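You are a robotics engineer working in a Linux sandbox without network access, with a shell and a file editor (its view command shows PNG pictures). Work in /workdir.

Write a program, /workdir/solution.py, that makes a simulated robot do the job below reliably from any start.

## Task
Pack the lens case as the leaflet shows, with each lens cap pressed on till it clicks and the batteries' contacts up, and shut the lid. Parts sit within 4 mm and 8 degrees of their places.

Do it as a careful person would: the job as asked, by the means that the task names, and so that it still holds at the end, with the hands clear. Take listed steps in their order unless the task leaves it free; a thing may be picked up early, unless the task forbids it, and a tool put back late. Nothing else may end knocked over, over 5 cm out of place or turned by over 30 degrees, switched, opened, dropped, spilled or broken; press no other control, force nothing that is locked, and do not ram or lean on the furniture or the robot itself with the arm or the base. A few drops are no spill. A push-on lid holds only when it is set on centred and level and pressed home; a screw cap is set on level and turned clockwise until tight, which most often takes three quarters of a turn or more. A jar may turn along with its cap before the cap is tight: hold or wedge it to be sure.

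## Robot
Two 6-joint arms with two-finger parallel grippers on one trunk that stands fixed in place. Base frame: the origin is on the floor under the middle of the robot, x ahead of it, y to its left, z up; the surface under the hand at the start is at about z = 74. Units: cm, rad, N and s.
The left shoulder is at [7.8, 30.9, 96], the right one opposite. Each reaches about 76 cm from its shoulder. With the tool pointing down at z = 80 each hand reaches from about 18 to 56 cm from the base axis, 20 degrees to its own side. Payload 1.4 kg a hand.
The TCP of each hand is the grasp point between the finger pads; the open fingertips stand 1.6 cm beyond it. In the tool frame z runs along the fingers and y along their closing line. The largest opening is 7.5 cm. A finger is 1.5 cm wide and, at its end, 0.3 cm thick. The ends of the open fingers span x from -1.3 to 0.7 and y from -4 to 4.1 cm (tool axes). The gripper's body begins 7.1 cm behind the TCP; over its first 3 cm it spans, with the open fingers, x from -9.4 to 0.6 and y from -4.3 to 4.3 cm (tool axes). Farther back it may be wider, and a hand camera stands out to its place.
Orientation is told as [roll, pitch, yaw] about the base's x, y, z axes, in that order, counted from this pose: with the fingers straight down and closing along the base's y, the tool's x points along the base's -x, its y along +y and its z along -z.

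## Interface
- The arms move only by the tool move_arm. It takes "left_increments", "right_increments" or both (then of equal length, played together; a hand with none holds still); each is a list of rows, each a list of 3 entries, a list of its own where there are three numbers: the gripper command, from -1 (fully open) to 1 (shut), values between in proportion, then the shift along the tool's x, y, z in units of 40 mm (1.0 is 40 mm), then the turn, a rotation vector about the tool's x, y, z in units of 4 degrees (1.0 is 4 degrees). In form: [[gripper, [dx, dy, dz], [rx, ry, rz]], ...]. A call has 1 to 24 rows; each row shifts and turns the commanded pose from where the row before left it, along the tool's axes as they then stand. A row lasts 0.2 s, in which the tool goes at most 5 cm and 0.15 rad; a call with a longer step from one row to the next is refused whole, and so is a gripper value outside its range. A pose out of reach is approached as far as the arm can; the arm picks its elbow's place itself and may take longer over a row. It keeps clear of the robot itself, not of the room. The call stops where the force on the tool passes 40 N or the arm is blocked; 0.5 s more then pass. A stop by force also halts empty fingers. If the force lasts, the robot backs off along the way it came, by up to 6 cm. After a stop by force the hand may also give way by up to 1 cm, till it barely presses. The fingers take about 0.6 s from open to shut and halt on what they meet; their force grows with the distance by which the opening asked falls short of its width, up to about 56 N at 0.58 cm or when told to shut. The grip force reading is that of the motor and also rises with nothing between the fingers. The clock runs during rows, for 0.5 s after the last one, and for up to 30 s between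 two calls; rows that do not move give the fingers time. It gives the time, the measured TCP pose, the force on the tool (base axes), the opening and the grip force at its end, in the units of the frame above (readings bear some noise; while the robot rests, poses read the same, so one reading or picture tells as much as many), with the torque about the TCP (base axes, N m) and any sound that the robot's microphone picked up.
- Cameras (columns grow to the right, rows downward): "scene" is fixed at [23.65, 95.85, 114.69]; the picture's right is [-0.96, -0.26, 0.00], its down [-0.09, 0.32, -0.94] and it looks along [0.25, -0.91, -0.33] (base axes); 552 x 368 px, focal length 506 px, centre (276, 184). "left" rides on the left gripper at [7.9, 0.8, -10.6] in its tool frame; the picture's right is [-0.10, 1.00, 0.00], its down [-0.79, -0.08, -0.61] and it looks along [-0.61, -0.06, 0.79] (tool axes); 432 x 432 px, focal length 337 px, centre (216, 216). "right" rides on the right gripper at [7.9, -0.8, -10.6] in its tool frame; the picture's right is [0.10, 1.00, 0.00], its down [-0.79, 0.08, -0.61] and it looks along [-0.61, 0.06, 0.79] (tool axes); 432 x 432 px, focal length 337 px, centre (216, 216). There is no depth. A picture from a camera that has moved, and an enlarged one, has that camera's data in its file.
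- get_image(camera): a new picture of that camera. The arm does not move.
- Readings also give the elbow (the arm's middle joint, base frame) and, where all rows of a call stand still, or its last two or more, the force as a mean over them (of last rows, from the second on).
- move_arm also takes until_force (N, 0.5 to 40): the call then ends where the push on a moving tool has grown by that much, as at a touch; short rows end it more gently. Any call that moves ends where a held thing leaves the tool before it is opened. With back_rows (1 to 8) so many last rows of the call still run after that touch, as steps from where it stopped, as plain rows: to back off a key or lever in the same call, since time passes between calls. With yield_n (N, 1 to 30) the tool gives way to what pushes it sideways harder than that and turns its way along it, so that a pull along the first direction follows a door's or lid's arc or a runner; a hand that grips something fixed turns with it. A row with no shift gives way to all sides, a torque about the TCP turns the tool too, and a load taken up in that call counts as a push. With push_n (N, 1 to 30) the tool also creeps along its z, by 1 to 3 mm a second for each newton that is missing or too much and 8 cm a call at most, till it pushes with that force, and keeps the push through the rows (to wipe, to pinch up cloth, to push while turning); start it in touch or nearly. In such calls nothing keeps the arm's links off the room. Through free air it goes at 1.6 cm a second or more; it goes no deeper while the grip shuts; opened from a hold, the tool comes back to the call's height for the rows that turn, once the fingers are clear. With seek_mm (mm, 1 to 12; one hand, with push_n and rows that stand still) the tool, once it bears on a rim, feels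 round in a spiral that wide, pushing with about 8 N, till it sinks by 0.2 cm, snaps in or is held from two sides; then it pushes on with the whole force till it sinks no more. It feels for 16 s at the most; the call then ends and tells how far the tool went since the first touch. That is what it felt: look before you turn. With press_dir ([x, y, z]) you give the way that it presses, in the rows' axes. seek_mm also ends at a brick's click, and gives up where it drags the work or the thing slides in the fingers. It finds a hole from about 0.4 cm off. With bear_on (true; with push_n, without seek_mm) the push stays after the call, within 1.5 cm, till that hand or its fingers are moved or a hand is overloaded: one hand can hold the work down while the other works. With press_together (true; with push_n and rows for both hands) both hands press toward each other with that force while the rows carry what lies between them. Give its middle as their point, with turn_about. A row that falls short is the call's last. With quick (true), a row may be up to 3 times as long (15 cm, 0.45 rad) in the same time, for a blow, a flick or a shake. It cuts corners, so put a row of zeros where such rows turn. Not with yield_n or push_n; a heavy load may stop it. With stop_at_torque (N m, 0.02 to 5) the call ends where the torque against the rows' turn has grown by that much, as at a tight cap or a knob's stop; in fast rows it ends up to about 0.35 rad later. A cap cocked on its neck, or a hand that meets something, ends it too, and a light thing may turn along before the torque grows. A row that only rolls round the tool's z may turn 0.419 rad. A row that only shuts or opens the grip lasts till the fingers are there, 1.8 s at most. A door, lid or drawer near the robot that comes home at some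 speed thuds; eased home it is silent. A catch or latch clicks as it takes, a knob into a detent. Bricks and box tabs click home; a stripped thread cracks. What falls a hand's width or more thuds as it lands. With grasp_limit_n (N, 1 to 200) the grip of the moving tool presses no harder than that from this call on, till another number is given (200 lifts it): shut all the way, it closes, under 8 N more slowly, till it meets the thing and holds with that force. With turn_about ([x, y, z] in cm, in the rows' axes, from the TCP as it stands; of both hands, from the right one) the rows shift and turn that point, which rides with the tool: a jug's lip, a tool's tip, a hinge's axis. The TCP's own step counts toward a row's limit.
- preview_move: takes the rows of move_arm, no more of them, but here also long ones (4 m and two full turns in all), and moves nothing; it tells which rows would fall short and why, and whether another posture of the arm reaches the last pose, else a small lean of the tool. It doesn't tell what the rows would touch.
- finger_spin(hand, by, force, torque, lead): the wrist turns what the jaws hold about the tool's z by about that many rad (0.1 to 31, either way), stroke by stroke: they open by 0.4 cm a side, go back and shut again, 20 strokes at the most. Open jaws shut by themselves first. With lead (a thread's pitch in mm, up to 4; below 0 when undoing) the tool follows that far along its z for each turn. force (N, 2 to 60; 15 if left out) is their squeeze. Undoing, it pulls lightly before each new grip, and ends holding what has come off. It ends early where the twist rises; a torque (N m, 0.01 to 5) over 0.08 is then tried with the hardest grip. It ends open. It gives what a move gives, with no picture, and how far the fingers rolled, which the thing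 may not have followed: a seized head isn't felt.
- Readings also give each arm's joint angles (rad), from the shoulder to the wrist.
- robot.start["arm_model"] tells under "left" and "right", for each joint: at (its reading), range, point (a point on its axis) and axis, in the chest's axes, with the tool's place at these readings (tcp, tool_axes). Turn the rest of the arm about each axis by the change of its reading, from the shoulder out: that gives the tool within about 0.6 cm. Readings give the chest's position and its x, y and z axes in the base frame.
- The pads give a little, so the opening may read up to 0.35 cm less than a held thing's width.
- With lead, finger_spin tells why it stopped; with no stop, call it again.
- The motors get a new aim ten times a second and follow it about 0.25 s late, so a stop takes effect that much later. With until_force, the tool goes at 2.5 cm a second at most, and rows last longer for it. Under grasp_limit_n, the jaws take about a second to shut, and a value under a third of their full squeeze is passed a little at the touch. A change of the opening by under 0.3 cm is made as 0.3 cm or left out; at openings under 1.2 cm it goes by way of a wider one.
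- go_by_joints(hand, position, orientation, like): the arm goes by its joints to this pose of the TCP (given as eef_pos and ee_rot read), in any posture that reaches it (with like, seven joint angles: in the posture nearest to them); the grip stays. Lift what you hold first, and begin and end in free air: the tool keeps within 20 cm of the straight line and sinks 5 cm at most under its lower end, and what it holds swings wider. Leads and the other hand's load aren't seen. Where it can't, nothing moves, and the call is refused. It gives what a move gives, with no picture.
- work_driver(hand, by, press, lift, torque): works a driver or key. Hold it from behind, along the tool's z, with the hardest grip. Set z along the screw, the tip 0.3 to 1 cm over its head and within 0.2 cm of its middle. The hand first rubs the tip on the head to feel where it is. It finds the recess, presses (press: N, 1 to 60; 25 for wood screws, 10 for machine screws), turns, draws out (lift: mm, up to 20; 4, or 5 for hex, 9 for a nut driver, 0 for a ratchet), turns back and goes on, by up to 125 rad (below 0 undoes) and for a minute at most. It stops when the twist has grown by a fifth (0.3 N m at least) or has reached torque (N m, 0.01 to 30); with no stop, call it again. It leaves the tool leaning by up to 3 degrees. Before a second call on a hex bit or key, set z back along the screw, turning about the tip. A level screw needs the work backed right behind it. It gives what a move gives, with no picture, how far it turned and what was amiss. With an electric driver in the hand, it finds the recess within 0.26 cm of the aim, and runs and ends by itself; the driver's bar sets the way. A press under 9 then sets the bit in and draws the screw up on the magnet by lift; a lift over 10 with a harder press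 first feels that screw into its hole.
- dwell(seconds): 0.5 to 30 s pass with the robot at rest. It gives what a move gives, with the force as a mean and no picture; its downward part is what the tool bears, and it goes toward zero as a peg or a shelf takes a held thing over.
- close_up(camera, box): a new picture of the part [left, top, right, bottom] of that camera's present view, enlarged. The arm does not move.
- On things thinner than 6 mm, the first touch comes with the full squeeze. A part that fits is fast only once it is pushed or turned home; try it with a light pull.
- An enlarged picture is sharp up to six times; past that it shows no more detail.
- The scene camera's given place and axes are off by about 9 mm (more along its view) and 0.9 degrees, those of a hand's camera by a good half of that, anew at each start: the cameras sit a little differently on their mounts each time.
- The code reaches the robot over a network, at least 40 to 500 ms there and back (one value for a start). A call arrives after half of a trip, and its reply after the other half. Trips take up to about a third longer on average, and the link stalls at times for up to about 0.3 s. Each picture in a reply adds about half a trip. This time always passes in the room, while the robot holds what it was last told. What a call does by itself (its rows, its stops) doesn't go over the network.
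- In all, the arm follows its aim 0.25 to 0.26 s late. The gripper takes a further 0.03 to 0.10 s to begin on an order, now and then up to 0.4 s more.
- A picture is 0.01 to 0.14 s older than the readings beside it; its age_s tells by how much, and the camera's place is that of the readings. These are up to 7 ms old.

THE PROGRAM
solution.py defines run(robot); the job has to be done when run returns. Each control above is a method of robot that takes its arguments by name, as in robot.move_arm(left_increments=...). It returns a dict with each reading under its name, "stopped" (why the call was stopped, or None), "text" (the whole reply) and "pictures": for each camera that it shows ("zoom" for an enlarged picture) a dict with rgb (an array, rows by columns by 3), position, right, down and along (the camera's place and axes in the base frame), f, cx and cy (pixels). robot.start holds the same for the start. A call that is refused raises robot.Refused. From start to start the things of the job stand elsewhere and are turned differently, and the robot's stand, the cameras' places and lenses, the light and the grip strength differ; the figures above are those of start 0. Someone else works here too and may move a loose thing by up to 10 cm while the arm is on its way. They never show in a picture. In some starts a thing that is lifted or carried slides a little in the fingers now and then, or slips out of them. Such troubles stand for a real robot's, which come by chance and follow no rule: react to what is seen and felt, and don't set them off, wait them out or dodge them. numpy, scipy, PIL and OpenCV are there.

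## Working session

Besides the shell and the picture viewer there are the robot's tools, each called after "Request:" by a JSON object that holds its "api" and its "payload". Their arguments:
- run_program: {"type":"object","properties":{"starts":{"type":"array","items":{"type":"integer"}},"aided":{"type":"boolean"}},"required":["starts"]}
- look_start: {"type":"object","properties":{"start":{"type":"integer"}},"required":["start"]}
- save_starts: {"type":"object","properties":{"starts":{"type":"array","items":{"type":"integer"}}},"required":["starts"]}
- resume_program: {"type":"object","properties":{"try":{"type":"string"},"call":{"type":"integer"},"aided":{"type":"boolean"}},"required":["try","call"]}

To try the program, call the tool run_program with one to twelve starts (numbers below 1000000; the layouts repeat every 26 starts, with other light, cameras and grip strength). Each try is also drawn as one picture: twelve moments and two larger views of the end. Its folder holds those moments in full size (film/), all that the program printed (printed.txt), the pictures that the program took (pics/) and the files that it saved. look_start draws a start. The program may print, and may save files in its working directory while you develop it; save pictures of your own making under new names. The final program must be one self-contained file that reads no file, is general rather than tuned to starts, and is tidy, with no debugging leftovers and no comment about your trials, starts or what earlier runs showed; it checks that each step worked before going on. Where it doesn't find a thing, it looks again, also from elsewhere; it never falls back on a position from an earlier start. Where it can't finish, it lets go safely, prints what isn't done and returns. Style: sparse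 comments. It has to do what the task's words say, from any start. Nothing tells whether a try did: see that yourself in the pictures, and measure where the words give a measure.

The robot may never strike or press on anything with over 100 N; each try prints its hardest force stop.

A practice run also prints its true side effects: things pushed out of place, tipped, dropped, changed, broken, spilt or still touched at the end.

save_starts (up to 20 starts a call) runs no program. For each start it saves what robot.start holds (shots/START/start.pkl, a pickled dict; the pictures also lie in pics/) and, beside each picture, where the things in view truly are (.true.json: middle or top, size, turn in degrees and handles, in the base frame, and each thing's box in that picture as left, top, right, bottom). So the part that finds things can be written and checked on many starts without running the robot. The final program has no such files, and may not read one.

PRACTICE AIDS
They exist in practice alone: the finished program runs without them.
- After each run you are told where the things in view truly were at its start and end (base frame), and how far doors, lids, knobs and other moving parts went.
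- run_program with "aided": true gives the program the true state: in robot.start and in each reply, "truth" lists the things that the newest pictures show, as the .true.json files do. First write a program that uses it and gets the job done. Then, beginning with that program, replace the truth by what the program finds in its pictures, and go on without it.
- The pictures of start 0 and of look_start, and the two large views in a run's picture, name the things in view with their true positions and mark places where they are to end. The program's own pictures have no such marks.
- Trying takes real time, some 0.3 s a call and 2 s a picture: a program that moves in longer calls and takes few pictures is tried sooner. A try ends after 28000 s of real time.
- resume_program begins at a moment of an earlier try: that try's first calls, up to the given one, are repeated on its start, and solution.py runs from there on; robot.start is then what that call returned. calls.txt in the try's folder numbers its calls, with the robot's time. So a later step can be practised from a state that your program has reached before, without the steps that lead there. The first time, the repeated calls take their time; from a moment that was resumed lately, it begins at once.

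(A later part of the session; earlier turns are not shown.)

```bash
cd /workdir; cat src/j_job.py
```

```text
# Deciding what to do next.

KINDS = 'lens', 'cap', 'filter', 'battery'
LIMIT = {'take': 5.5, 'lens': 4.5, 'cap': 4.5, 'filter': 4.5, 'battery': 4.5, 'lid': 4.0}
Need = namedtuple('Need', 'part strain limit')


def least_strain(picks, places):
    return min(table.min() for table in picks.values()) + min(table.min() for _, _, table in places)


class Planner(Hands):
    def __init__(self, robot):
        super().__init__(robot)
        self.hopeful, self.bad_pockets = True, []

    def around(self, part, case=None, skip=(), lid=None):
        """The solids to stay clear of while handling a part; a cap is to touch its lens, and foam may be grazed."""
        case = shift(z=-0.3 * part.tumbled) @ (self.world.case if case is None else case)
        return self.world.solids((*skip, *self.world.mates(part)), case, lid) + STAND

    def picks(self, part, pose, solids):
        table = sides(part)[:, None] @ turning_grips(part) if part.tumbled else grips(part)
        return {arm: pick_strain(arm, part, pose, solids, table) for arm in self.arms}

    def places(self, part, case, solids):
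        return [(arm, seat, place_strain(arm, part, case @ seat, solids))
                for arm in self.arms for seat in self.world.free_seats(part)]

    def direct(self, part, picks, places, case):
        return cheapest(best_carry(arm, part, picks[arm], table, case @ seat, seat) for arm, seat, table in places)

    def righting(self, part, avoid=()):
        """The first of the carries, each with a turn about the closing line, that stand a tumbled part up."""
        solids, picks = self.world.solids((part,)) + STAND, self.picks(part, part.pose, self.around(part))
        spots, frames, table = free_spots(self.world, part, solids + list(avoid), 800)[0][:45], sides(part), turning_grips(part)
        spots, widths = np.stack([spots, spots @ turn(2, np.pi)]), np.round(breadth(part, frames), 1)
        options, lever = [Carry(np.inf, None, part, None, None, None)], norm((table @ shift(z=1.1) - part.middle)[:, :3, 3])
        for width in np.unique(widths) if spots.size else ():
            side = frames[widths == width][0]
            costs = np.array([pick_strain(arm, part, rests(part, side, spots)[..., None, :, :], solids, side @ table)
                              for arm in self.arms])
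            to_go = np.where(np.arange(4) % (2 if part.kind == 'filter' else 4), np.inf, np.zeros(costs.shape[1:-1]))
            for _ in range(3):
                holding = (costs + to_go[..., None]).min((1, 2, 3), keepdims=True)
                resting = 4 + (costs + holding).min((0, 4))
                # A part lying one way round is the same as one lying the other way on the reversed spot.
                to_go = np.minimum(to_go, np.minimum(resting, resting[::-1, :, [0, 3, 2, 1]]))
            for arm, onward in zip(self.arms, costs + to_go[..., None]):
                total = np.where((widths == width)[:, None], picks[arm] + onward.min((0, 1, 2)) + 0.4 * lever, np.inf)
                k, g = np.unravel_index((total + part.failures * RANDOM.random(total.shape)).argmin(), total.shape)
                pose = rests(part, frames[k], spots).reshape(-1, 4, 4)[onward[..., g].argmin()]
                options.append(Carry(total[k, g], arm, part, frames[k] @ table[g], pose, None))
        return cheapest(options)

    def aside(self, part, case, avoid=()):
        """To the best spot on the table from which to take the part to its seat once the case is at this pose."""
        if part.tumbled:
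            return self.righting(part, avoid)
        picks = self.picks(part, part.pose, self.around(part))
        places = self.places(part, case, self.around(part, case, self.world.loose(), LID_OPEN))
        solids = self.world.solids((part,)) + STAND + case_solids(case)
        options = [Carry(np.inf, None, part, None, None, None)]
        for spot, room in list(zip(*free_spots(self.world, part, solids + list(avoid), 800)))[:50]:
            there = self.picks(part, spot, solids)
            first = cheapest(best_carry(arm, part, picks[arm], there[arm], spot) for arm in picks)
            second = min(self.direct(part, there, places, case).cost, 10)
            options.append(first._replace(cost=first.cost + second + 4 / room + norm(spot[:3, 3] - part.pose[:3, 3]) / 80))
        return cheapest(options)

    def next_carry(self, part):
        """Straight to its seat, or first to a spot where the same or the other hand can take it better."""
        if part.tumbled:
            return self.righting(part)
        solids, case = self.around(part), self.world.case
        picks, places = self.picks(part, part.pose, solids), self.places(part, case, solids)
        direct = self.direct(part, picks, places, case)
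        if direct.cost <= least_strain(picks, places) + {'cap': 1.5, 'filter': 10}.get(part.kind, 3):
            return direct
        relay = self.aside(part, case)
        return direct if direct.cost < relay.cost else relay

    def unblock(self, parts):
        """The carry that takes away a neighbour which keeps the hands from one of these parts."""
        case = self.world.case
        standing = [p for p in self.world.loose() if p.slot is None and p.pose is not None]
        for part in parts:
            near = sorted(set(standing) - {part}, key=lambda p: norm(p.pose[:2, 3] - part.pose[:2, 3]))[:4]
            for others in [[p] for p in near] + [near]:
                picks = self.picks(part, part.pose, self.around(part, skip=others))
                places = self.places(part, case, self.around(part, skip=others, lid=LID_OPEN))
                if others and np.isfinite(least_strain(picks, places)):
                    keep_out = [Solid(part.pose, (-9, 9), (-9, 9), (0, 6), 9)]
                    carry = cheapest(self.aside(other, case, keep_out) for other in others)
                    if np.isfinite(carry.cost):
                        return carry
        return None

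    def taking(self, part, *lids):
        """The need to reach a part with the lid at one of these angles. The limit allows for a far part's own strain."""
        def strain_at(case):
            return min(table.min() for lid in lids
                       for table in self.picks(part, part.pose, self.around(part, case, self.world.loose(), lid)).values())
        return Need(part, strain_at, max(LIMIT['take'], strain_at(shift(x=500)) + 1.5))

    def placing(self, part, seat):
        earlier = [p for p in self.world.loose() if KINDS.index(p.kind) <= KINDS.index(part.kind)]

        def strain_at(case):
            solids = self.around(part, case, self.world.loose(), LID_OPEN)
            solids += [p.solid(case @ s) for p in earlier for s in p.seats() if norm(s[:2, 3] - seat[:2, 3]) > 1]
            return min(place_strain(arm, part, case @ seat, solids).min() for arm in self.arms)
        return Need(part, strain_at, LIMIT[part.kind])

    def shutting(self):
        def strain_at(case):
            return min(plan_lid(arm, self.world, case, LID_OPEN, 0.0, self.world.loose()).cost for arm in self.arms)
        return Need(None, strain_at, LIMIT['lid'])

    def swing_to(self, goal):
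        swing = cheapest(plan_lid(arm, self.world, self.world.case, self.world.lid, goal) for arm in self.arms)
        return swing if np.isfinite(swing.cost) else None

    def pull_options(self, case, pockets, discs, least):
        """Every drag from this pose by an arm that reaches a pocket, with the discs that it comes too near."""
        ways = circle(0, 0, 0, 1, 16)[0][:, :2]
        corners = case_solids(shift())[0].corners()
        front = min(apply(self.world.case, corners)[:, 0].min() - 0.5, self.world.table[0, 0] + 0.5)
        for pocket in pockets:
            cost, arm = cheapest((pin_strain(arm, self.world, case, pocket, self.world.loose()).min(), arm) for arm in self.arms)
            if cost < 5:
                poses = trail(case, pocket, ways, 11)
                near = np.logical_or.accumulate(clearance(poses, discs) < least, 1)
                on_table = apply(poses, corners)[..., 0].min(-1) > front
                for k, length in zip(*grid(range(len(ways)), (3, 5, 7, 9, 11))):
                    if on_table[k, length - 1]:
                        yield (Drag(arm, pocket, ways[k], length, poses[k, :length]), near[k, length - 1],
                               cost + 6 * self.bad_pockets.count(tuple(pocket)))

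    def plan_drags(self, needs, spare):
        """The cheapest drags after which all needs are met, and the parts to take out of their way first.
        spare holds the needs to reach those parts that can be taken at present."""
        world, movable = self.world, {need.part for need in spare}
        things = [t for t in world.loose() + [world.rack] if t.pose is not None]
        owners = np.array([t for t in things for _ in outline(t)] + [None] * len(world.leaflet_outline()))
        discs = np.vstack([outline(t) for t in things] + [world.leaflet_outline()])
        least = np.minimum(clearance(world.case, discs) - 0.2, 1.5)
        pockets = {tuple(seat[:2, 3]) for p in world.loose('lens') + world.loose('battery') for seat in world.free_seats(p)}
        heap, order, tried, expanded = [(0.0, 0, (), frozenset(), False)], itertools.count(1), set(), set()

        def cell(case, size):
            return tuple(np.round(np.r_[case[:2, 3], 18 * yaw_of(case)] / size))

        def holds(need, drag):
            return all(need.strain(case) < need.limit - 0.7 for case in drag.poses[:-3:-1])

        def pinned(drag):
            return pin_strain(drag.arm, world, drag.poses[-1], drag.pocket, world.loose()).min() < 5

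        while heap and len(tried) < 2500:
            cost, _, drags, in_way, done = heapq.heappop(heap)
            if done:
                return drags, in_way
            case = drags[-1].poses[-1] if drags else world.case
            if drags and cell(case, 2) not in tried:
                unmet = next((need for need in needs if not holds(need, drags[-1])), None)
                if unmet:
                    needs = [unmet] + [need for need in needs if need is not unmet]
                elif pinned(drags[-1]):
                    buried = {need.part for need in spare if not holds(need, drags[-1])} - in_way
                    heapq.heappush(heap, (cost + 3 * len(buried), next(order), drags, in_way | buried, True))
                else:
                    continue
                tried.add(cell(case, 2))
            if len(drags) < 4 and cell(case, 4) not in expanded and (not drags or pinned(drags[-1])):
                expanded.add(cell(case, 4))
                for drag, near, effort in self.pull_options(case, map(np.array, sorted(pockets)), discs, least):
                    met = frozenset(owners[near]) - in_way
                    if met <= movable and cell(drag.poses[-1], 2) not in tried:
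                        extra = 2.5 + drag.length / 6 + effort / 2 + 3 * len(met)
                        heapq.heappush(heap, (cost + extra, next(order), drags + (drag,), in_way | met, False))
        return None

    def next_move(self):
        """The case is slid till all is in reach, parts behind the lid are fetched with it half lowered, then all is packed."""
        world, case, loose = self.world, self.world.case, self.world.loose()
        if not loose:
            return self.swing_to(0.0)
        known = [p for p in loose if p.pose is not None]
        for carry in (self.righting(p, case_solids(case)) for p in known if p.tumbled):
            if np.isfinite(carry.cost):
                return carry
        spare = [need for need in (self.taking(p, LID_OPEN) for p in known) if need.strain(case) <= need.limit]
        shut_in = [p for p in known if p not in [need.part for need in spare]]
        lowered = world.lid if world.lid < 1.4 else LID_AJAR + LID_PLAY
        behind = [n.part for n in (self.taking(p, lowered) for p in shut_in)
                  if n.part.slot is None and n.strain(case) <= n.limit and n.part.failures < 6]
        if world.lid < LID_OPEN:
            carry = cheapest([Carry(np.inf, *[None] * 5)] + [self.aside(p, case, case_solids(case)) for p in behind])
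            carry = carry if np.isfinite(carry.cost) else self.unblock(behind)
            if carry:
                return carry
            for part in shut_in:
                part.failures += 3
            return self.swing_to(LID_OPEN)
        due = next(world.loose(kind) for kind in KINDS if world.loose(kind))
        needs = [self.taking(p, LID_OPEN, LID_AJAR + LID_PLAY) if p.slot is None else self.taking(p, LID_OPEN)
                 for p in shut_in + [need.part for need in spare if need.part.slot is not None]]
        needs = [need for need in needs if np.isfinite(need.limit)] + [self.shutting()]
        needs += [self.placing(p, seat) for p in {p.name: p for p in loose}.values() for seat in world.free_seats(p)]
        spare = [need for need in spare if need.part.slot is None]
        unmet = [need for need in needs if need.strain(case) > need.limit]
        if len(known) < len(loose) and not self.peeked and self.swing_to(LID_AJAR):
            self.peeked = True
            return self.swing_to(LID_AJAR)
        plan = unmet and self.hopeful and self.plan_drags(unmet + [n for n in needs if n not in unmet], spare)
        self.hopeful = self.hopeful and plan is not None
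        if plan:
            return self.clear_way(*plan, due)
        carries = [self.next_carry(p) for p in due if p.pose is not None and p not in behind]
        carry = min(carries, key=lambda carry: carry.cost + 2 * carry.part.failures, default=None)
        if behind and self.swing_to(LID_AJAR):
            self.hopeful = True
            return self.swing_to(LID_AJAR)
        if carry and np.isfinite(carry.cost):
            return carry
        for need in unmet:
            plan = need.part in due and self.plan_drags([need], spare)
            if plan:
                return self.clear_way(*plan, due)
        if not carries:
            self.must_search = True
            raise Trouble(f'the {due[0].name} was not found')
        return self.unblock([carry.part for carry in carries])

    def clear_way(self, drags, in_way, due):
        """Packs or sets aside one of the parts in the case's way; with none left, the first drag."""
        if not in_way:
            return drags[0]
        swept = [s for drag in drags for case in drag.poses[::2] for s in case_solids(case)]
        options = []
        for part in in_way:
            carry = self.next_carry(part) if part in due else None
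            if not (carry and carry.seat is not None and carry.cost < 6
                    and all(norm(carry.seat[:2, 3] - drag.pocket) > 1 for drag in drags) and part.kind != 'battery'):
                carry = self.aside(part, drags[-1].poses[-1], swept)
            options.append(carry)
        carry = cheapest(options)
        return carry if np.isfinite(carry.cost) else self.unblock(list(in_way))


class Packer(Planner):
    def __init__(self, robot):
        super().__init__(robot)
        self.move, self.troubled = None, False
        self.setbacks = Trouble, robot.Refused, ValueError, np.linalg.LinAlgError

    def pack(self):
        self.survey()
        patience = 25
        for _ in range(100):
            try:
                self.step()
            except self.setbacks as trouble:
                print(trouble)
                self.note_failure()
                patience -= 4 if self.move is None else 1
            if patience < 0 or not self.world.loose() and self.world.lid == 0:
                return

    def step(self):
        world, self.move = self.world, None
        for arm in self.arms if self.troubled else ():
            self.recover(arm)
        self.troubled = False
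        if world.adrift:
            self.find_case()
        if self.must_search:
            self.search_missing()
        self.move = self.next_move()
        if self.move is None:
            for part in world.loose():
                if part.tumbled and part.pose is not None:
                    self.mislay(part)
            raise Trouble('the next step is out of reach')
        {Carry: self.carry, Drag: self.drag, Swing: self.swing}[type(self.move)](self.move)

    def note_failure(self):
        self.troubled = True
        if isinstance(self.move, Carry):
            self.move.part.failures += 1
        if isinstance(self.move, Drag):
            self.bad_pockets.append(tuple(self.move.pocket))
        if isinstance(self.move, (Drag, Swing)):
            self.world.adrift = 10.0

    def recover(self, arm):
        """Takes back any push, gets the hand clear, and stands a part that it still holds on the table."""
        if arm.parked and arm.held is None:
            return
        if arm.held is not None and arm.held.kind == 'cap' and 'snap' in arm.heard:
            arm.held.seat = arm.held.seats()[0]
            self.let_go(arm, 1.0)
        if arm.dropped:
            arm.held.pose = arm.tool @ arm.hold
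            self.mislay(arm.held, tumbled=True)
            arm.held = None
        arm.line(arm.tool, 0.6)
        for most in (3, 9):
            arm.back_off(min(TABLE + 12 - arm.tool[2, 3], most))
        if arm.held is not None:
            with suppress(Trouble):
                if self.world.adrift:
                    self.find_case()
            self.check_hold(arm)
            self.put_back(arm)

    def withdraw(self, arm):
        """Parks the arm. A part for which no place is found is lowered onto what is below it."""
        with suppress(*self.setbacks):
            if self.troubled:
                self.recover(arm)
        with suppress(*self.setbacks):
            if arm.held is not None:
                arm.line(shift(z=TABLE - arm.held.lowest(arm.tool @ arm.hold)) @ arm.tool, 0.4, until_force=8)
                self.let_go(arm, 2.0)
                arm.back_off(8)
            arm.travel(arm.park)

    def undone(self):
        return [f'pack the {part.name}' for part in self.world.loose()] + ['shut the lid'] * bool(self.world.lid)


def run(robot):
    packer = Packer(robot)
    try:
        packer.pack()
    except packer.setbacks as trouble:
        print(trouble)
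    for arm in sorted(packer.arms, key=lambda arm: arm.parked):
        packer.withdraw(arm)
    print('Not done: ' + ', '.join(packer.undone()) if packer.undone() else 'The case is packed and shut.')
```

```bash
cd /workdir; cat src/i_hands.py
```

```text
# Taking things and putting them down.

class Hands(Lookout):
    def pick(self, carry):
        world, arm, part, grip = self.world, carry.arm, carry.part, carry.grip
        self.use(arm)
        across, expected = breadth(part, grip), part.pose
        arm.set_width(min(across + 1.7, 7.5), grasp_limit_n=SQUEEZE[part.kind])
        tool = expected @ grip
        arm.travel(arm.joints(hover(tool, hover_height(tool))))
        pose, seen = self.inspect(arm, part, 1.2 + 0.4 * min(part.failures, 2)), part if part.slot is None else world.rack
        # What was found in the same place again may merely show badly from here.
        if pose is None and part.failures > 1 and not part.tumbled and seen.last_pose is not None:
            pose = expected if norm((seen.pose - seen.last_pose)[:2, 3]) < 1 else None
        if pose is None:
            world.empty += [(expected @ part.middle)[:2, 3]] * part.tumbled
            self.lose(seen)
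        if norm(pose[:2, 3] - expected[:2, 3]) > 1:
            raise Trouble(f'the {part.name} has moved')
        tool = pose @ grip
        above = hover(tool, part.solid(pose).corners()[:, 2].max() - tool[2, 3] + 1.6 if part.tumbled else BITE[part.kind] + 0.6)
        arm.go(above)
        arm.settle(above, 0.25, 0.4)
        arm.go(tool, 0.6)
        for higher in (0, 0.25, 0.5):
            arm.settle(shift(z=higher) @ tool, 0.15, 0.12)
            arm.set_width(0, 6)
            misfit = arm.width - across + 0.1
            if abs(misfit) < (0.8 if part.tumbled and across > 2 else 0.35):
                break
            arm.set_width(min(across + 1.7, 7.5), 3)
            if misfit < 0.4 - across:
                world.empty.append((pose @ part.middle)[:2, 3])
            # Only a lens that was taken by its wider ring is worth another try, a little higher.
            if part.kind != 'lens' or not 0 < misfit < 1 or higher > 0.4:
                self.lose(part)
        # The closing fingers centre the part and square it up.
        arm.hold = arm.first_hold = from_twist(to_twist(inv(arm.tool) @ tool) * [1, 0, 1, 0, 1, 0]) @ inv(grip)
        arm.held, arm.held_width, arm.heard, part.slot = part, arm.width, '', None
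        arm.go(shift(z=2.5 + part.tumbled) @ arm.tool, 0.5)
        self.check_hold(arm)

    def mislay(self, thing, tumbled=False):
        self.world.move(thing, None)
        thing.seat, thing.slot, thing.tumbled = None, None, tumbled or thing.tumbled
        self.must_search, self.peeked = True, False

    def lose(self, thing, tumbled=False):
        self.mislay(thing, tumbled)
        raise Trouble(f'the {thing.name} is not where it was thought to be')

    def check_hold(self, arm, view=None):
        """Finds how the part sits in the fingers; it may have slid or swung about the pads."""
        part = arm.held
        model = part.any_side(48, ANY) if part.tumbled else part.close
        view = view or self.view(arm, part.solid(arm.tool @ arm.hold).corners(0.6))
        x, z, pitch = grid(span(0.66, 0.06), span(1.2, 0.06) - 0.24, span(24 * DEG, 1.5 * DEG))
        holds = shift(x, 0, z + 1.1) @ turn(1, pitch) @ shift(z=-1.1) @ arm.first_hold
        unlikely = 0.09 * np.log1p((x * x + z * z) / 0.16 + (pitch / 0.06) ** 2)
        hold = holds[np.argmax(match(view, model, view.tool @ holds, 0.06) - unlikely)]
        fit = Fit(view, model, inv(arm.mount) @ hold, (0.14, 0.08, 0.05), outer_doubt(hold, 0.05, 0.06, 0.05, 0.015, 0.01, 0.015))
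        if fit.support > 0.6:
            arm.hold = arm.mount @ fit.pose
        part.pose = arm.tool @ arm.hold

    def tool_for(self, arm, pose, planned):
        """The tool's pose that puts the held part at pose, turned as near to the planned one as the part allows."""
        tool = pose @ inv(arm.hold)
        error = wrap(yaw_of(planned @ turn(2, np.pi / 2)) - yaw_of(tool @ turn(2, np.pi / 2)))
        place = shift(*pose[:3, 3])
        return place @ turn(2, error - wrap(error, arm.held.period) if arm.held.period else error) @ inv(place) @ tool

    def sight(self, arm, seat):
        """The held part's place as the hand's camera has it from here."""
        world, part, case = self.world, arm.held, self.sight_case(arm)
        part.pose = arm.tool @ arm.hold
        if part.kind != 'cap':
            self.check_hold(arm)
            return case @ seat
        lens = world.part('lens', part.colour)
        lens.pose = case @ lens.seat
        view = self.view(arm, np.vstack([part.solid().corners(0.4), DEPTH * EZ + lens.solid().corners(0.3)[:20]]))
        self.check_hold(arm, view)
        view = view.without([part.solid()])
        fit = Fit(view, world.unhidden(view, lens.model, lens.pose, (lens, part)) or lens.model, inv(view.pose) @ lens.pose,
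                  (0.35, 0.2, 0.1, 0.06), doubt(0.15, 0.15, 0.04, 0.003, 0.003, 0.001))
        return (fit.world @ inv(lens.seat) if fit.support > 0.5 else case) @ seat

    def insert(self, carry):
        world, arm, part = self.world, carry.arm, carry.part
        depth = CAP_DEPTH if part.kind == 'cap' else DEPTH
        goal = world.case @ carry.seat

        def target(up):
            tool = self.tool_for(arm, goal, carry.pose @ carry.grip)
            if slack(arm.joints(tool)) < -0.1 or lean_of(inv(carry.pose @ carry.grip) @ tool) > 12 * DEG:
                raise Trouble(f'the {part.name} has swung in the fingers')
            return shift(z=up) @ tool

        def height():
            return (inv(goal) @ arm.tool @ arm.hold)[2, 3]

        arm.travel(arm.joints(target(rise(part))))
        goal = self.sight(arm, carry.seat)
        for nudge in (0, 0, -0.2, 0.2, 0):
            arm.go(target(depth + 1))
            arm.settle(target(depth + 1), 0.2, 0.3)
            goal = shift(*nudge * unit(arm.tool[:3, 0] * [1, 1, 0])) @ self.sight(arm, carry.seat)
            arm.go(target(depth + 0.45), 0.3)
            arm.settle(target(depth + 0.45), 0.1, 0.2)
            if (self.press_on if part.kind == 'cap' else self.slide_in)(arm, target, height):
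                arm.line(shift(z=-0.2) @ arm.tool, 0.6)
                self.let_go(arm, 1.0)
                part.seat = carry.seat
                arm.go(shift(z=4) @ arm.tool)
                return part.kind == 'cap' or self.check_seat(arm, part)
            reached = height()
            arm.line(arm.tool, 0.6)
            arm.go(shift(z=depth + 1.2 - height()) @ arm.tool, 0.5)
            if not -0.5 < reached < depth + 0.9:
                break
            self.check_hold(arm)
        world.adrift = 1.5
        raise Trouble(f'the {part.name} does not go in')

    def check_seat(self, arm, part):
        view = self.view(arm, part.solid(self.world.case @ part.seat).corners(1.0))
        if not (self.world.seated(view, part, part.seat) or any(self.seat_verdicts(part, part.seat))):
            self.lose(part, tumbled=True)

    def slide_in(self, arm, target, height):
        """Lowers the part into its pocket; one that catches on the rim is led back to the middle and wiggled."""
        arm.line(target(DEPTH - 1.8), 0.25)
        aside = np.zeros(3)
        for radius in (0, 0, 0.3, 0.55):
            if height() > DEPTH - 0.7:
                aside = np.clip(aside + (target(0) - arm.tool)[:3, 3] * [1, 1, 0], -1, 1)
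                arm.push(shift(*aside) @ target(height()), -5 * EZ, 0.3)
            if height() > DEPTH - 0.7 and radius:
                arm.play([shift(*step) @ arm.aim for step in circle(0, 0, 0, radius, 8)[0]] + [arm.aim])
        if height() < DEPTH - 0.7:
            arm.line(target(-0.7), 0.3)
        if 0.4 <= height() < DEPTH - 0.7:
            arm.push(target(0), -7 * EZ)
        return height() < 0.5

    def press_on(self, arm, target, height):
        """Presses straight down till the cap clicks; one that stays on the lens's rim is felt round it first."""
        arm.line(target(CAP_DEPTH - 0.5), 0.2)
        arm.push(target(height()), -5 * EZ)
        if height() > CAP_DEPTH - 0.35:
            arm.play([], 3, push_n=12, seek_mm=4, press_dir=(-arm.tool[2, :3]).tolist())
            arm.reset_command()
        for force in (11, 17, 24):
            if 'snap' not in arm.heard and -0.5 < height() < CAP_DEPTH - 0.35:
                arm.push(target(height()), -force * EZ)
        return 'snap' in arm.heard

    def let_go(self, arm, room):
        arm.held.pose, arm.held = arm.tool @ arm.hold, None
        arm.set_width(min(arm.held_width + room, 7.5), 2)
        arm.take_up()

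    def set_down(self, carry):
        arm, part = carry.arm, carry.part

        def target(up):
            return shift(z=up) @ self.tool_for(arm, carry.pose, carry.pose @ carry.grip)

        arm.travel(arm.joints(target(2.5)))
        self.check_hold(arm)
        arm.go(target(0.6), 0.6)
        arm.settle(target(0.6), 0.4, 0.25)
        arm.line(target(-0.7), 0.25)
        arm.line(shift(z=-0.15) @ arm.tool, 0.4)
        rest = target(0) @ arm.hold
        self.let_go(arm, 1.8)
        self.world.lay(part, shift(*(part.pose - rest)[:2, 3]) @ rest)
        arm.go(hover(arm.tool, hover_height(arm.tool)), 0.7)
        if self.inspect(arm, part) is None:
            self.lose(part, tumbled=True)

    def carry(self, carry):
        self.pick(carry)
        (self.set_down if carry.seat is None else self.insert)(carry)

    def drag(self, drag):
        world, arm = self.world, drag.arm
        self.use(arm)
        arm.set_width(0, 3)
        costs = [pin_strain(arm, world, case, drag.pocket) for case in (world.case, drag.poses[-1])]
        choice = np.unravel_index(np.argmin(sum(costs)), costs[0].shape)

        def pin(way):
            return pin_poses(arm, (world.case @ np.r_[drag.pocket, 0, 1])[:2] + way * drag.way)[choice]

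        def gone():
            return (arm.tool @ shift(z=1.6) - pin(0) @ shift(z=1.6))[:2, 3] @ drag.way

        arm.travel(arm.joints(hover(pin(0), PIN_DEPTH + 5)))
        for height in (2.5, 0.6):
            self.sight_case(arm)
            arm.go(hover(pin(0), PIN_DEPTH + height), 0.7)
        arm.settle(hover(pin(0), PIN_DEPTH + 0.6), 0.25, 0.3)
        arm.line(hover(pin(0), -0.3), 0.4)
        short = arm.tool[2, 3] - pin(0)[2, 3]
        if short > PIN_DEPTH - 0.6:
            raise Trouble('the fingers do not go into the pocket')
        end, force = drag.length + (1.5 if drag.pocket[1] > 0 else 0.7), 0.0
        for _ in range(30):
            before = gone()
            if before > end - 0.4 or force > 26 or arm.tool[2, 3] > pin(before)[2, 3] + max(short + 0.5, 1.2):
                break
            # Fingers that lean against the way would ride out of the pocket unless they bear down.
            arm.push(pin(min(before + 1.5, end)), force * np.r_[drag.way, min(drag.way @ arm.tool[:2, 2] + 0.2, 0)], 0.7)
            force = max(force + 3 * (min(1.3, end - before) - gone() + before), 0)
        share = int(np.clip(gone() - end + drag.length - 0.5, 0, len(drag.poses) - 1))
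        arm.line(shift(*-0.5 * drag.way) @ arm.tool, 0.7)
        arm.take_up()
        start, world.adrift = world.case, 1.5
        world.calibration.put_case(drag.poses[share], 1.5)
        arm.go(hover(arm.tool, PIN_DEPTH + 1), 0.7)
        arm.back_off(4)
        self.find_case()
        if norm((world.case - start) @ np.r_[drag.pocket, 0, 1]) < 0.8:
            raise Trouble('the case does not slide')

    def swing(self, swing):
        world, (_, arm, way, goal) = self.world, swing
        self.use(arm)
        arm.set_width(7.5, 3)
        angles = lid_angles(way, world.lid, goal - LID_PLAY * (goal == LID_AJAR), 1.3, int(abs(goal - world.lid) / 0.05) + 2)
        tools = lid_path(world.case, way, angles)
        arm.travel(arm.joints(tools[0] @ shift(z=-5)))
        for back in (2.5, 0):
            arm.go(tools[0] @ shift(z=-back), 0.7)
            arm.settle(tools[0] @ shift(z=-back), 0.3, 0.3)
        arm.play(fk(arm.side, arm.joints(tools)))
        world.lid = goal
        if goal:
            arm.go(lid_path(world.case, way, np.array([goal]))[0], 0.5)
            arm.go(arm.tool @ shift(z=-5), 0.7)
        else:
            out = -(world.case @ turn(2, way[2]))[:3, 0]
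            arm.line(shift(*2.4 * out - 0.3 * EZ) @ tools[-1], 0.2)
            arm.go(shift(*1.2 * out + 6 * EZ) @ arm.tool)
        self.see_lid(arm)
        self.must_search = bool(world.missing())
        if abs(world.lid - goal) > (15 * DEG if goal else 0):
            raise Trouble('the lid has not followed the hand')

    def see_lid(self, arm):
        world, angles = self.world, np.radians(np.arange(-3, 112, 0.7))
        points = apply(lid_frame(world.case, world.lid), oblong(0, -HINGE, 2, 31, 17.4, 3)[0])
        for distance in (34, 42):
            for view in self.view_of(arm, points, ('case', 'lid', *world.parts), distance):
                scores = match(view, LID_EDGES, lid_frame(world.case, angles), 0.35)
                fit = Fit(view, LID_EDGES, inv(view.pose) @ lid_frame(world.case, angles[scores.argmax()]),
                          (0.6, 0.4, 0.2, 0.1), doubt(0.3, 0.3, 0.2, 0.04, 0.004, 0.012))
                if fit.support > 0.5 and fit.count > 30:
                    angle = -to_twist(inv(world.case) @ fit.world)[3]
                    world.lid = 0.0 if angle < 3 * DEG else LID_OPEN if angle > LID_OPEN - 4 * DEG else angle
                    return

    def put_back(self, arm):
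        """Puts the held part on the table, however it sits in the fingers; upright if that can be done."""
        self.use(arm)
        part, grip, solids = arm.held, inv(arm.hold), self.world.solids((arm.held,)) + STAND
        side = max(sides(part), key=lambda side: side[:3, 1] @ grip[:3, 1])
        poses = rests(part, side, free_spots(self.world, part, solids, 3000)[0]).reshape(-1, 4, 4)
        hand = hand_balls(arm.width)
        lift = np.maximum(TABLE + 0.2 - (apply(poses @ grip, hand[:, :3])[..., 2] - hand[:, 3]).min(1), 0)
        cost = pick_strain(arm, part, shift(z=lift) @ poses, solids, grip) + 4 * lift + 8 * (lean_of(poses) > 0.1)
        cost += norm(poses[:, :3, 3] - arm.tool[:3, 3]) / 15
        if not np.isfinite(cost).any():
            raise Trouble(f'there is nowhere to put the {part.name}')
        self.set_down(Carry(cost.min(), arm, part, grip, poses[cost.argmin()], None))
        if part.kind == 'cap':
            self.mislay(part, tumbled=True)
```

```bash
cd /workdir; cat src/h_plan.py src/e_body.py
```

```text
# Choosing grips. A grip is the tool's pose in the part's frame; grips are tabled by yaw and by tilt of the hand.

TILTS = np.radians(np.arange(-16, 57, 8))
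BITE = {'lens': 0.95, 'cap': 1.15, 'filter': 1.3, 'battery': 1.5}
SQUEEZE = {'lens': 40, 'cap': 50, 'filter': 25, 'battery': 35}
Carry = namedtuple('Carry', 'cost arm part grip pose seat')


def cheapest(options):
    return min(options, key=lambda option: option[0])


def grip_yaws(part):
    return np.arange(0, 2 * np.pi - 0.01, np.pi / 2 if part.period else np.pi / 10)


def grips(part):
    """A cap's steepest grip stops short of the camera touching the table, and takes it with the very fingertips."""
    tilts = np.minimum(TILTS, 50.5 * DEG) if part.kind == 'cap' else TILTS
    pad = part.size[2] - BITE[part.kind] + 0.5 * np.cos(tilts) + 0.65 * np.abs(np.sin(tilts))
    return turn(2, grip_yaws(part))[:, None] @ shift(-0.25 * (tilts < TILTS), 0, pad) @ turn(1, -tilts) @ DOWN @ shift(z=-1.1)


def sides(part):
    """Frames in the part, with y along a line on which the fingers can close and z along a way it could stand."""
    return (twins(part)[:, None] @ turn(2, grip_yaws(part))).reshape(-1, 4, 4)


def turning_grips(part):
    """Grips from all around the closing line, in a side's frame."""
    h = part.size[2]
    x, z = {'lens': (0, [1.0, h / 2, h - 1.7, h - 0.45]), 'cap': (0, [0.35, 0.7, 1.05]), 'battery': (0, [1.0, 2.6, 4.2]),
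            'filter': ([0.6, -0.6, 0.3, -0.3, 0], [2.5, 2.5, 2.5, 2.5, 4.0])}[part.kind]
    return (shift(x, 0, z)[:, None] @ turn(1, np.radians(np.arange(0, 360, 5))) @ DOWN @ shift(z=-1.1)).reshape(-1, 4, 4)


def rests(part, side, spots):
    """For each spot, the part's four resting poses with this side's closing line level; the first is upright."""
    poses = turn(1, np.arange(4) * np.pi / 2) @ inv(side @ part.middle)
    return spots[..., None, :, :] @ shift(z=-part.lowest(poses)) @ poses


def breadth(part, grip):
    if part.period:
        return np.abs(grip[..., :3, 1]) @ part.size
    return part.size[0] - 0.62 * (part.kind == 'lens') * ((grip @ shift(z=1.1))[..., 2, 3] > part.size[2] - 0.7)


def hover(tool, height):
    """The tool drawn back, halfway between straight up and along its fingers."""
    way = EZ - tool[..., :3, 2]
    return shift(*np.moveaxis(way / way[..., 2:] * np.asarray(height)[..., None], -1, 0)) @ tool


def hover_height(tool):
    return np.maximum(TABLE + 8.6 - tool[..., 2, 3], 3.5)


def strain(arm, stations, solids, width):
    """How awkward it is to work through each column of tool poses; infinite where it can't be done."""
    q = arm.joints(np.array(stations))
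    room, cost = slack(q).min(0), np.full(q.shape[1:-1], np.inf)
    for opening in np.unique(np.round(width, 1)):
        rows = (room > 0.03) & (np.round(width, 1) == opening)
        if rows.any():
            gap, height = np.moveaxis(arm.gaps(q[:, rows], solids, opening).min(0), -1, 0)
            cost[rows] = np.where((gap > 0.3) & (height > 0.15), 0.5 / np.clip(gap, 0.3, 2), np.inf)
    tilt = np.arccos(np.clip(-stations[0][..., 2, 2], -1, 1))
    stretch = np.clip(BEND + 0.7 - q[..., 2].min(0), 0, 0.45)
    return (cost + 0.06 / (np.abs(room) + 0.04) + (tilt / 0.6) ** 2 + (stretch / 0.35) ** 2
            + 0.4 * q[0, ..., 4] ** 2 + 0.12 * q[0, ..., 5] ** 2)


def pick_strain(arm, part, pose, solids, table):
    tool = pose @ table
    cost, fair = np.full(tool.shape[:-2], np.inf), (tool[..., 2, 2] < -0.45) & (np.abs(tool[..., 2, 1]) < 0.4)
    tool, width = tool[fair], np.broadcast_to(breadth(part, table), fair.shape)[fair]
    stations = [tool, shift(z=2.5) @ tool] + [hover(tool, k * hover_height(tool)) for k in (0.5, 1)]
    shown = arm.world.in_sight((stations[-1] @ arm.mount)[:, :3, 3], (tool @ shift(z=1.1))[:, :3, 3], margin=0.6, solids=solids)
    cost[fair] = strain(arm, stations, solids, np.minimum(width + 1.7, 7.5)) + 3 * ~shown
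    return cost


def rise(part):
    return 3.0 if part.kind == 'cap' else DEPTH + 3.5


def place_strain(arm, part, pose, solids):
    tool = pose @ grips(part)
    cost = strain(arm, [shift(z=k * rise(part)) @ tool for k in (0, 0.5, 1)], solids, breadth(part, grips(part)) + 1.0)
    if part.kind == 'cap':
        # A hand that gives way sideways when it presses down would drag the cap off centre.
        q = arm.joints(tool)
        give = (fk(arm.side, loaded(arm.side, q, EZ)) - fk(arm.side, q))[..., :3, 3]
        cost += (np.arccos(unit(give)[..., 2]) / 0.55) ** 2
    return cost


def best_carry(arm, part, picks, places, pose, seat=None):
    """The cheapest grip that suits both ends, with the part turned in its place as that needs."""
    count = len(picks)
    total = picks[:, None] + places[None]
    if part.period:
        total[(np.arange(count)[:, None] + np.arange(count)) % 2 == 1] = np.inf
    # A part that has given trouble is tried with other grips.
    pick, place, tilt = np.unravel_index((total + part.failures * RANDOM.random(total.shape)).argmin(), total.shape)
    return Carry(total[pick, place, tilt], arm, part, grips(part)[pick, tilt], pose @ turn(2, (place - pick) * 2 * np.pi / count), seat)


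def free_spots(world, part, solids, count):
    """Random poses on the table with room around them, and how much."""
    (front, right), (_, left) = world.table
    spots = flat(*RANDOM.uniform([front + 5.5, right + 2, -np.pi], [56, left - 2, np.pi], (count, 3)).T)
    room = np.min([s.distance(spots[:, :3, 3] + EZ * z) for s in solids for z in (1, 5)], 0) - part.size[:2 + part.tumbled].max() / 2
    return spots[room > 2.5], room[room > 2.5]


# Swinging the lid: the open fingers straddle its edge and ride along with it.

Swing = namedtuple('Swing', 'cost arm way goal')
LID_PLAY = 5 * DEG


def straddle(edge, heading, slant, roll):
    """The tool in the lid's frame, pointing along heading in the lid's plane and by slant down through it."""
    half, sin, cos = LID_DEPTH / 2, np.abs(np.sin(slant)), np.cos(slant)
    depth = half * sin + 1.7
    aside = np.sign(slant) * ((half + depth * sin) / cos - half * cos) / 2
    frame = shift(edge[..., 0], edge[..., 1], half) @ turn(2, heading) @ turn(1, slant)
    return frame @ shift(depth - 1.6, 0, aside) @ turn(1, np.pi / 2) @ turn(2, roll)


def lid_angles(way, start, goal, gap, count):
    """From the angle start to goal, but no lower than where the led point is gap above the case."""
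    return np.linspace(start, np.maximum(goal, -gap / way[..., 1]), count, axis=-1)


def lid_path(case, way, angles):
    """Tool poses at the lid's angles. A way holds the point on the edge, its inward heading, the hand's own
    heading and slant at the start and at the end, and its roll."""
    x, y, inward, veer0, veer1, slant0, slant1, roll = [c[..., None] for c in np.moveaxis(way, -1, 0)]
    share = np.clip((LID_OPEN - angles) / (LID_OPEN - 0.15), 0, 1)
    return lid_frame(case, angles) @ straddle(np.stack([x, y], -1), inward + veer0 + (veer1 - veer0) * share,
                                              slant0 + (slant1 - slant0) * share, roll)


def plan_lid(arm, world, case, start, goal, skip=()):
    """The cheapest way for this arm to lead the lid from one angle to another."""
    edges = [(x, -LID_LENGTH, np.pi / 2) for x in (-13, -9, -5, 5, 9, 13)] + [(-15.5, -15, 0), (15.5, -15, np.pi)]
    k, *rest = grid(range(len(edges)), span(0.9, 0.3), span(0.9, 0.3), span(0.6, 0.2), [0.45, 0.58], [-np.pi / 2, np.pi / 2])
    ways = np.c_[(np.array(edges)[k], *rest)]
    ways = ways[slack(arm.joints(lid_path(case, ways, np.full((1, 1), max(start, goal)))[:, 0])) > 0.04]
    angles = lid_angles(ways, start, goal, 2.2, 7)[:, [0, *range(7), 6]]
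    tools = lid_path(case, ways, angles) @ shift(z=-5 * np.r_[1, np.zeros(7), goal > 0])
    q = arm.joints(tools)
    room = slack(q).min(1)
    cost = 0.1 / (np.abs(room) + 0.05) + np.square(ways[:, 3:6]).sum(1) + np.abs(np.diff(q, axis=1)).max((1, 2))
    solids, hand = world.solids(('lid', *skip), case) + STAND, hand_balls(7.5)
    for best in np.split(np.argsort(np.where(room > 0.04, cost, np.inf))[:min(700, (room > 0.04).sum())], [40, 200]):
        for station in range(8, -1, -1):
            if len(best):
                points = apply(inv(lid_frame(case, angles[best, station])) @ tools[best, station], hand[:, :3])
                lid = np.min([s.distance(points + HINGE * EY) - hand[:, 3] for s in case_solids(shift(), 0)[2:]], (0, 2))
                rest = arm.gaps(q[best, station], solids, 7.5)
                best = best[(rest > [0.1 if station > 6 else 0.5, 1]).all(1) & (lid > 0.1)]
        if len(best):
            return Swing(cost[best[0]], arm, ways[best[0]], goal)
    return Swing(np.inf, arm, None, goal)


# Sliding the case: the shut fingers stand in an empty pocket and pull. It trails like a sledge.

CASE_CENTRE, CASE_GYRATION, PIN_DEPTH = np.array([0, 2.0]), 13.0, 1.8
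Drag = namedtuple('Drag', 'arm pocket way length poses')


def trail(case, pocket, ways, steps):
    """The case's pose after each centimetre for which the pocket is pulled along each of the ways."""
    point, yaw, poses = (case @ np.r_[pocket, 0, 1])[:2], np.full(len(ways), yaw_of(case)), []
    lever = pocket - CASE_CENTRE
    for step in range(1, steps + 1):
        r = turn(2, yaw)[:, :2, :2] @ lever
        yaw = yaw + (r[:, 0] * ways[:, 1] - r[:, 1] * ways[:, 0]) / (CASE_GYRATION ** 2 + lever @ lever)
        poses.append(flat(*(point + step * ways).T, yaw, FOAM) @ shift(*-pocket))
    return np.stack(poses, 1)


def pin_poses(arm, point):
    """Tool poses, by roll and tilt, with the shut fingers' ends at a point of the foam's plane, sunk into it."""
    heading = np.arctan2(point[1] - 30 * arm.side, point[0] - 6)
    lean = flat(*point[:2], heading, FOAM - PIN_DEPTH) @ turn(2, span(0.5, 0.5))[:, None] @ turn(1, -TILTS[1:-1])
    return lean[:, :, None] @ DOWN @ turn(2, span(1.6, 0.8)) @ shift(z=-1.6)


def pin_strain(arm, world, case, pocket, skip=()):
    tool = pin_poses(arm, case @ np.r_[pocket, 0, 1])
    stations = [hover(tool, height) for height in (PIN_DEPTH + 1, PIN_DEPTH + 5)]
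    cost = strain(arm, stations, world.solids(skip, case) + STAND, np.zeros(tool.shape[:-2]))
    # Leaning fingers get no purchase in a battery's narrow pocket.
    cost += (pocket[1] < 0) * 18 * (1 - tool[..., 2, 2] ** 2)
    return np.where(slack(arm.joints(tool)) > 0.03, cost, np.inf)


def outline(thing):
    """Upright discs (x, y, radius, height) that stand for a thing seen from above."""
    if thing.kind == 'rack':
        points = apply(thing.pose, oblong(0, 0, 0, *thing.size[:2] - 1, 1.5)[0])
        return np.array([[x, y, 0.7, 2] for x, y, _ in points])
    middle, corners = (thing.pose @ thing.middle)[:2, 3], thing.solid().corners()
    return np.array([[*middle, norm(corners[:, :2] - middle).max(), corners[:, 2].max() - TABLE + 0.5]])


def clearance(cases, discs):
    """How far each disc stays from the case, its handle and its open lid, for many poses of the case."""
    x, y, _ = np.moveaxis(apply(inv(cases), discs[:, :3]), -1, 0)
    back = np.where(discs[:, 3] <= 2, HINGE + 0.5, HINGE + 3.7 + 0.33 * discs[:, 3])
    boxes = (np.abs(x) - 15.5, np.maximum(y - back, -8.7 - y)), (np.abs(x) - 4.8, np.abs(y + 9.4) - 2)
    return np.min([np.hypot(np.maximum(a, 0), np.maximum(b, 0)) for a, b in boxes], 0) - discs[:, 2]


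# The arms' shape as balls (x, y, z, radius), and paths that keep it clear of things.

def balls(a, b, count):
    return np.linspace(a, b, count)


FINGER = np.vstack([balls((0.45, 0.15, 1.45, 0.2), (0.35, 0.35, -1.2, 0.35), 5),
                    balls((-0.4, 0.12, 1.45, 0.17), (-1.7, 0.15, 0.15, 0.2), 3),
                    balls((-2.5, 0.2, -0.8, 0.25), (-4.8, 0.3, -3.4, 0.3), 4),
                    balls((0.15, 0.6, -2.3, 0.6), (-0.4, 1.4, -5.3, 1.3), 3),
                    balls((-1.2, 0.3, -1.2, 0.35), (-3.2, 0.9, -4.8, 0.9), 3),
                    balls((-6.3, 0.4, -4.1, 0.4), (-9.1, 0.5, -4.8, 0.5), 3),
                    balls((-3.5, 1.2, -6.5, 1.3), (-8.3, 1.0, -6.5, 1.2), 3)])
PALM = np.vstack([balls((x, -2.9, -8.4, 2.1), (x, 2.9, -8.4, 2.1), 3) for x in (-1, -4.4, -7.8)]
                 + [balls((-4.4, 0, -11.5, 3.6), (-4.4, 0, -16.6, 3.6), 3),
                    balls((1.5, 0, -12.3, 1.3), (5.5, 0, -12.3, 1.3), 3), [[8.5, 0, -11.5, 2.3]]])
WRIST_BALLS = np.array([[0, 0, 0, 4.5], [0, 0, 4, 4], [-4, 0, WRIST, 4], [3, 0, WRIST, 3.5]])
FORE_BALLS = balls((0, 0, 0, 5), (0, 0, FORE - 4, 4), 6)
UPPER_BALLS = balls((0, 0, 8, 5), (0, 0, UPPER - 5, 5), 3)
STAND = [Solid(shift(), (-20, 17.3), (-47, 47), (0, 89), owner='stand')]


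def hand_balls(width):
    finger = FINGER + [0, width / 2, 0, 0]
    return np.vstack([finger, finger * [1, -1, 1, 1], PALM])


def part_balls(thing, hold):
    """A held part's rims, in the tool frame."""
    x, y, z = thing.size
    rim = oblong(0, 0, 0, x, y, 1.0)[0] if thing.period else circle(0, 0, 0, x / 2, 14)[0]
    points = apply(hold, np.vstack([rim + EZ * h for h in np.linspace(0, z, int(z / 2) + 2)] + [0 * EZ]))
    return np.c_[points, np.zeros(len(points))]
```

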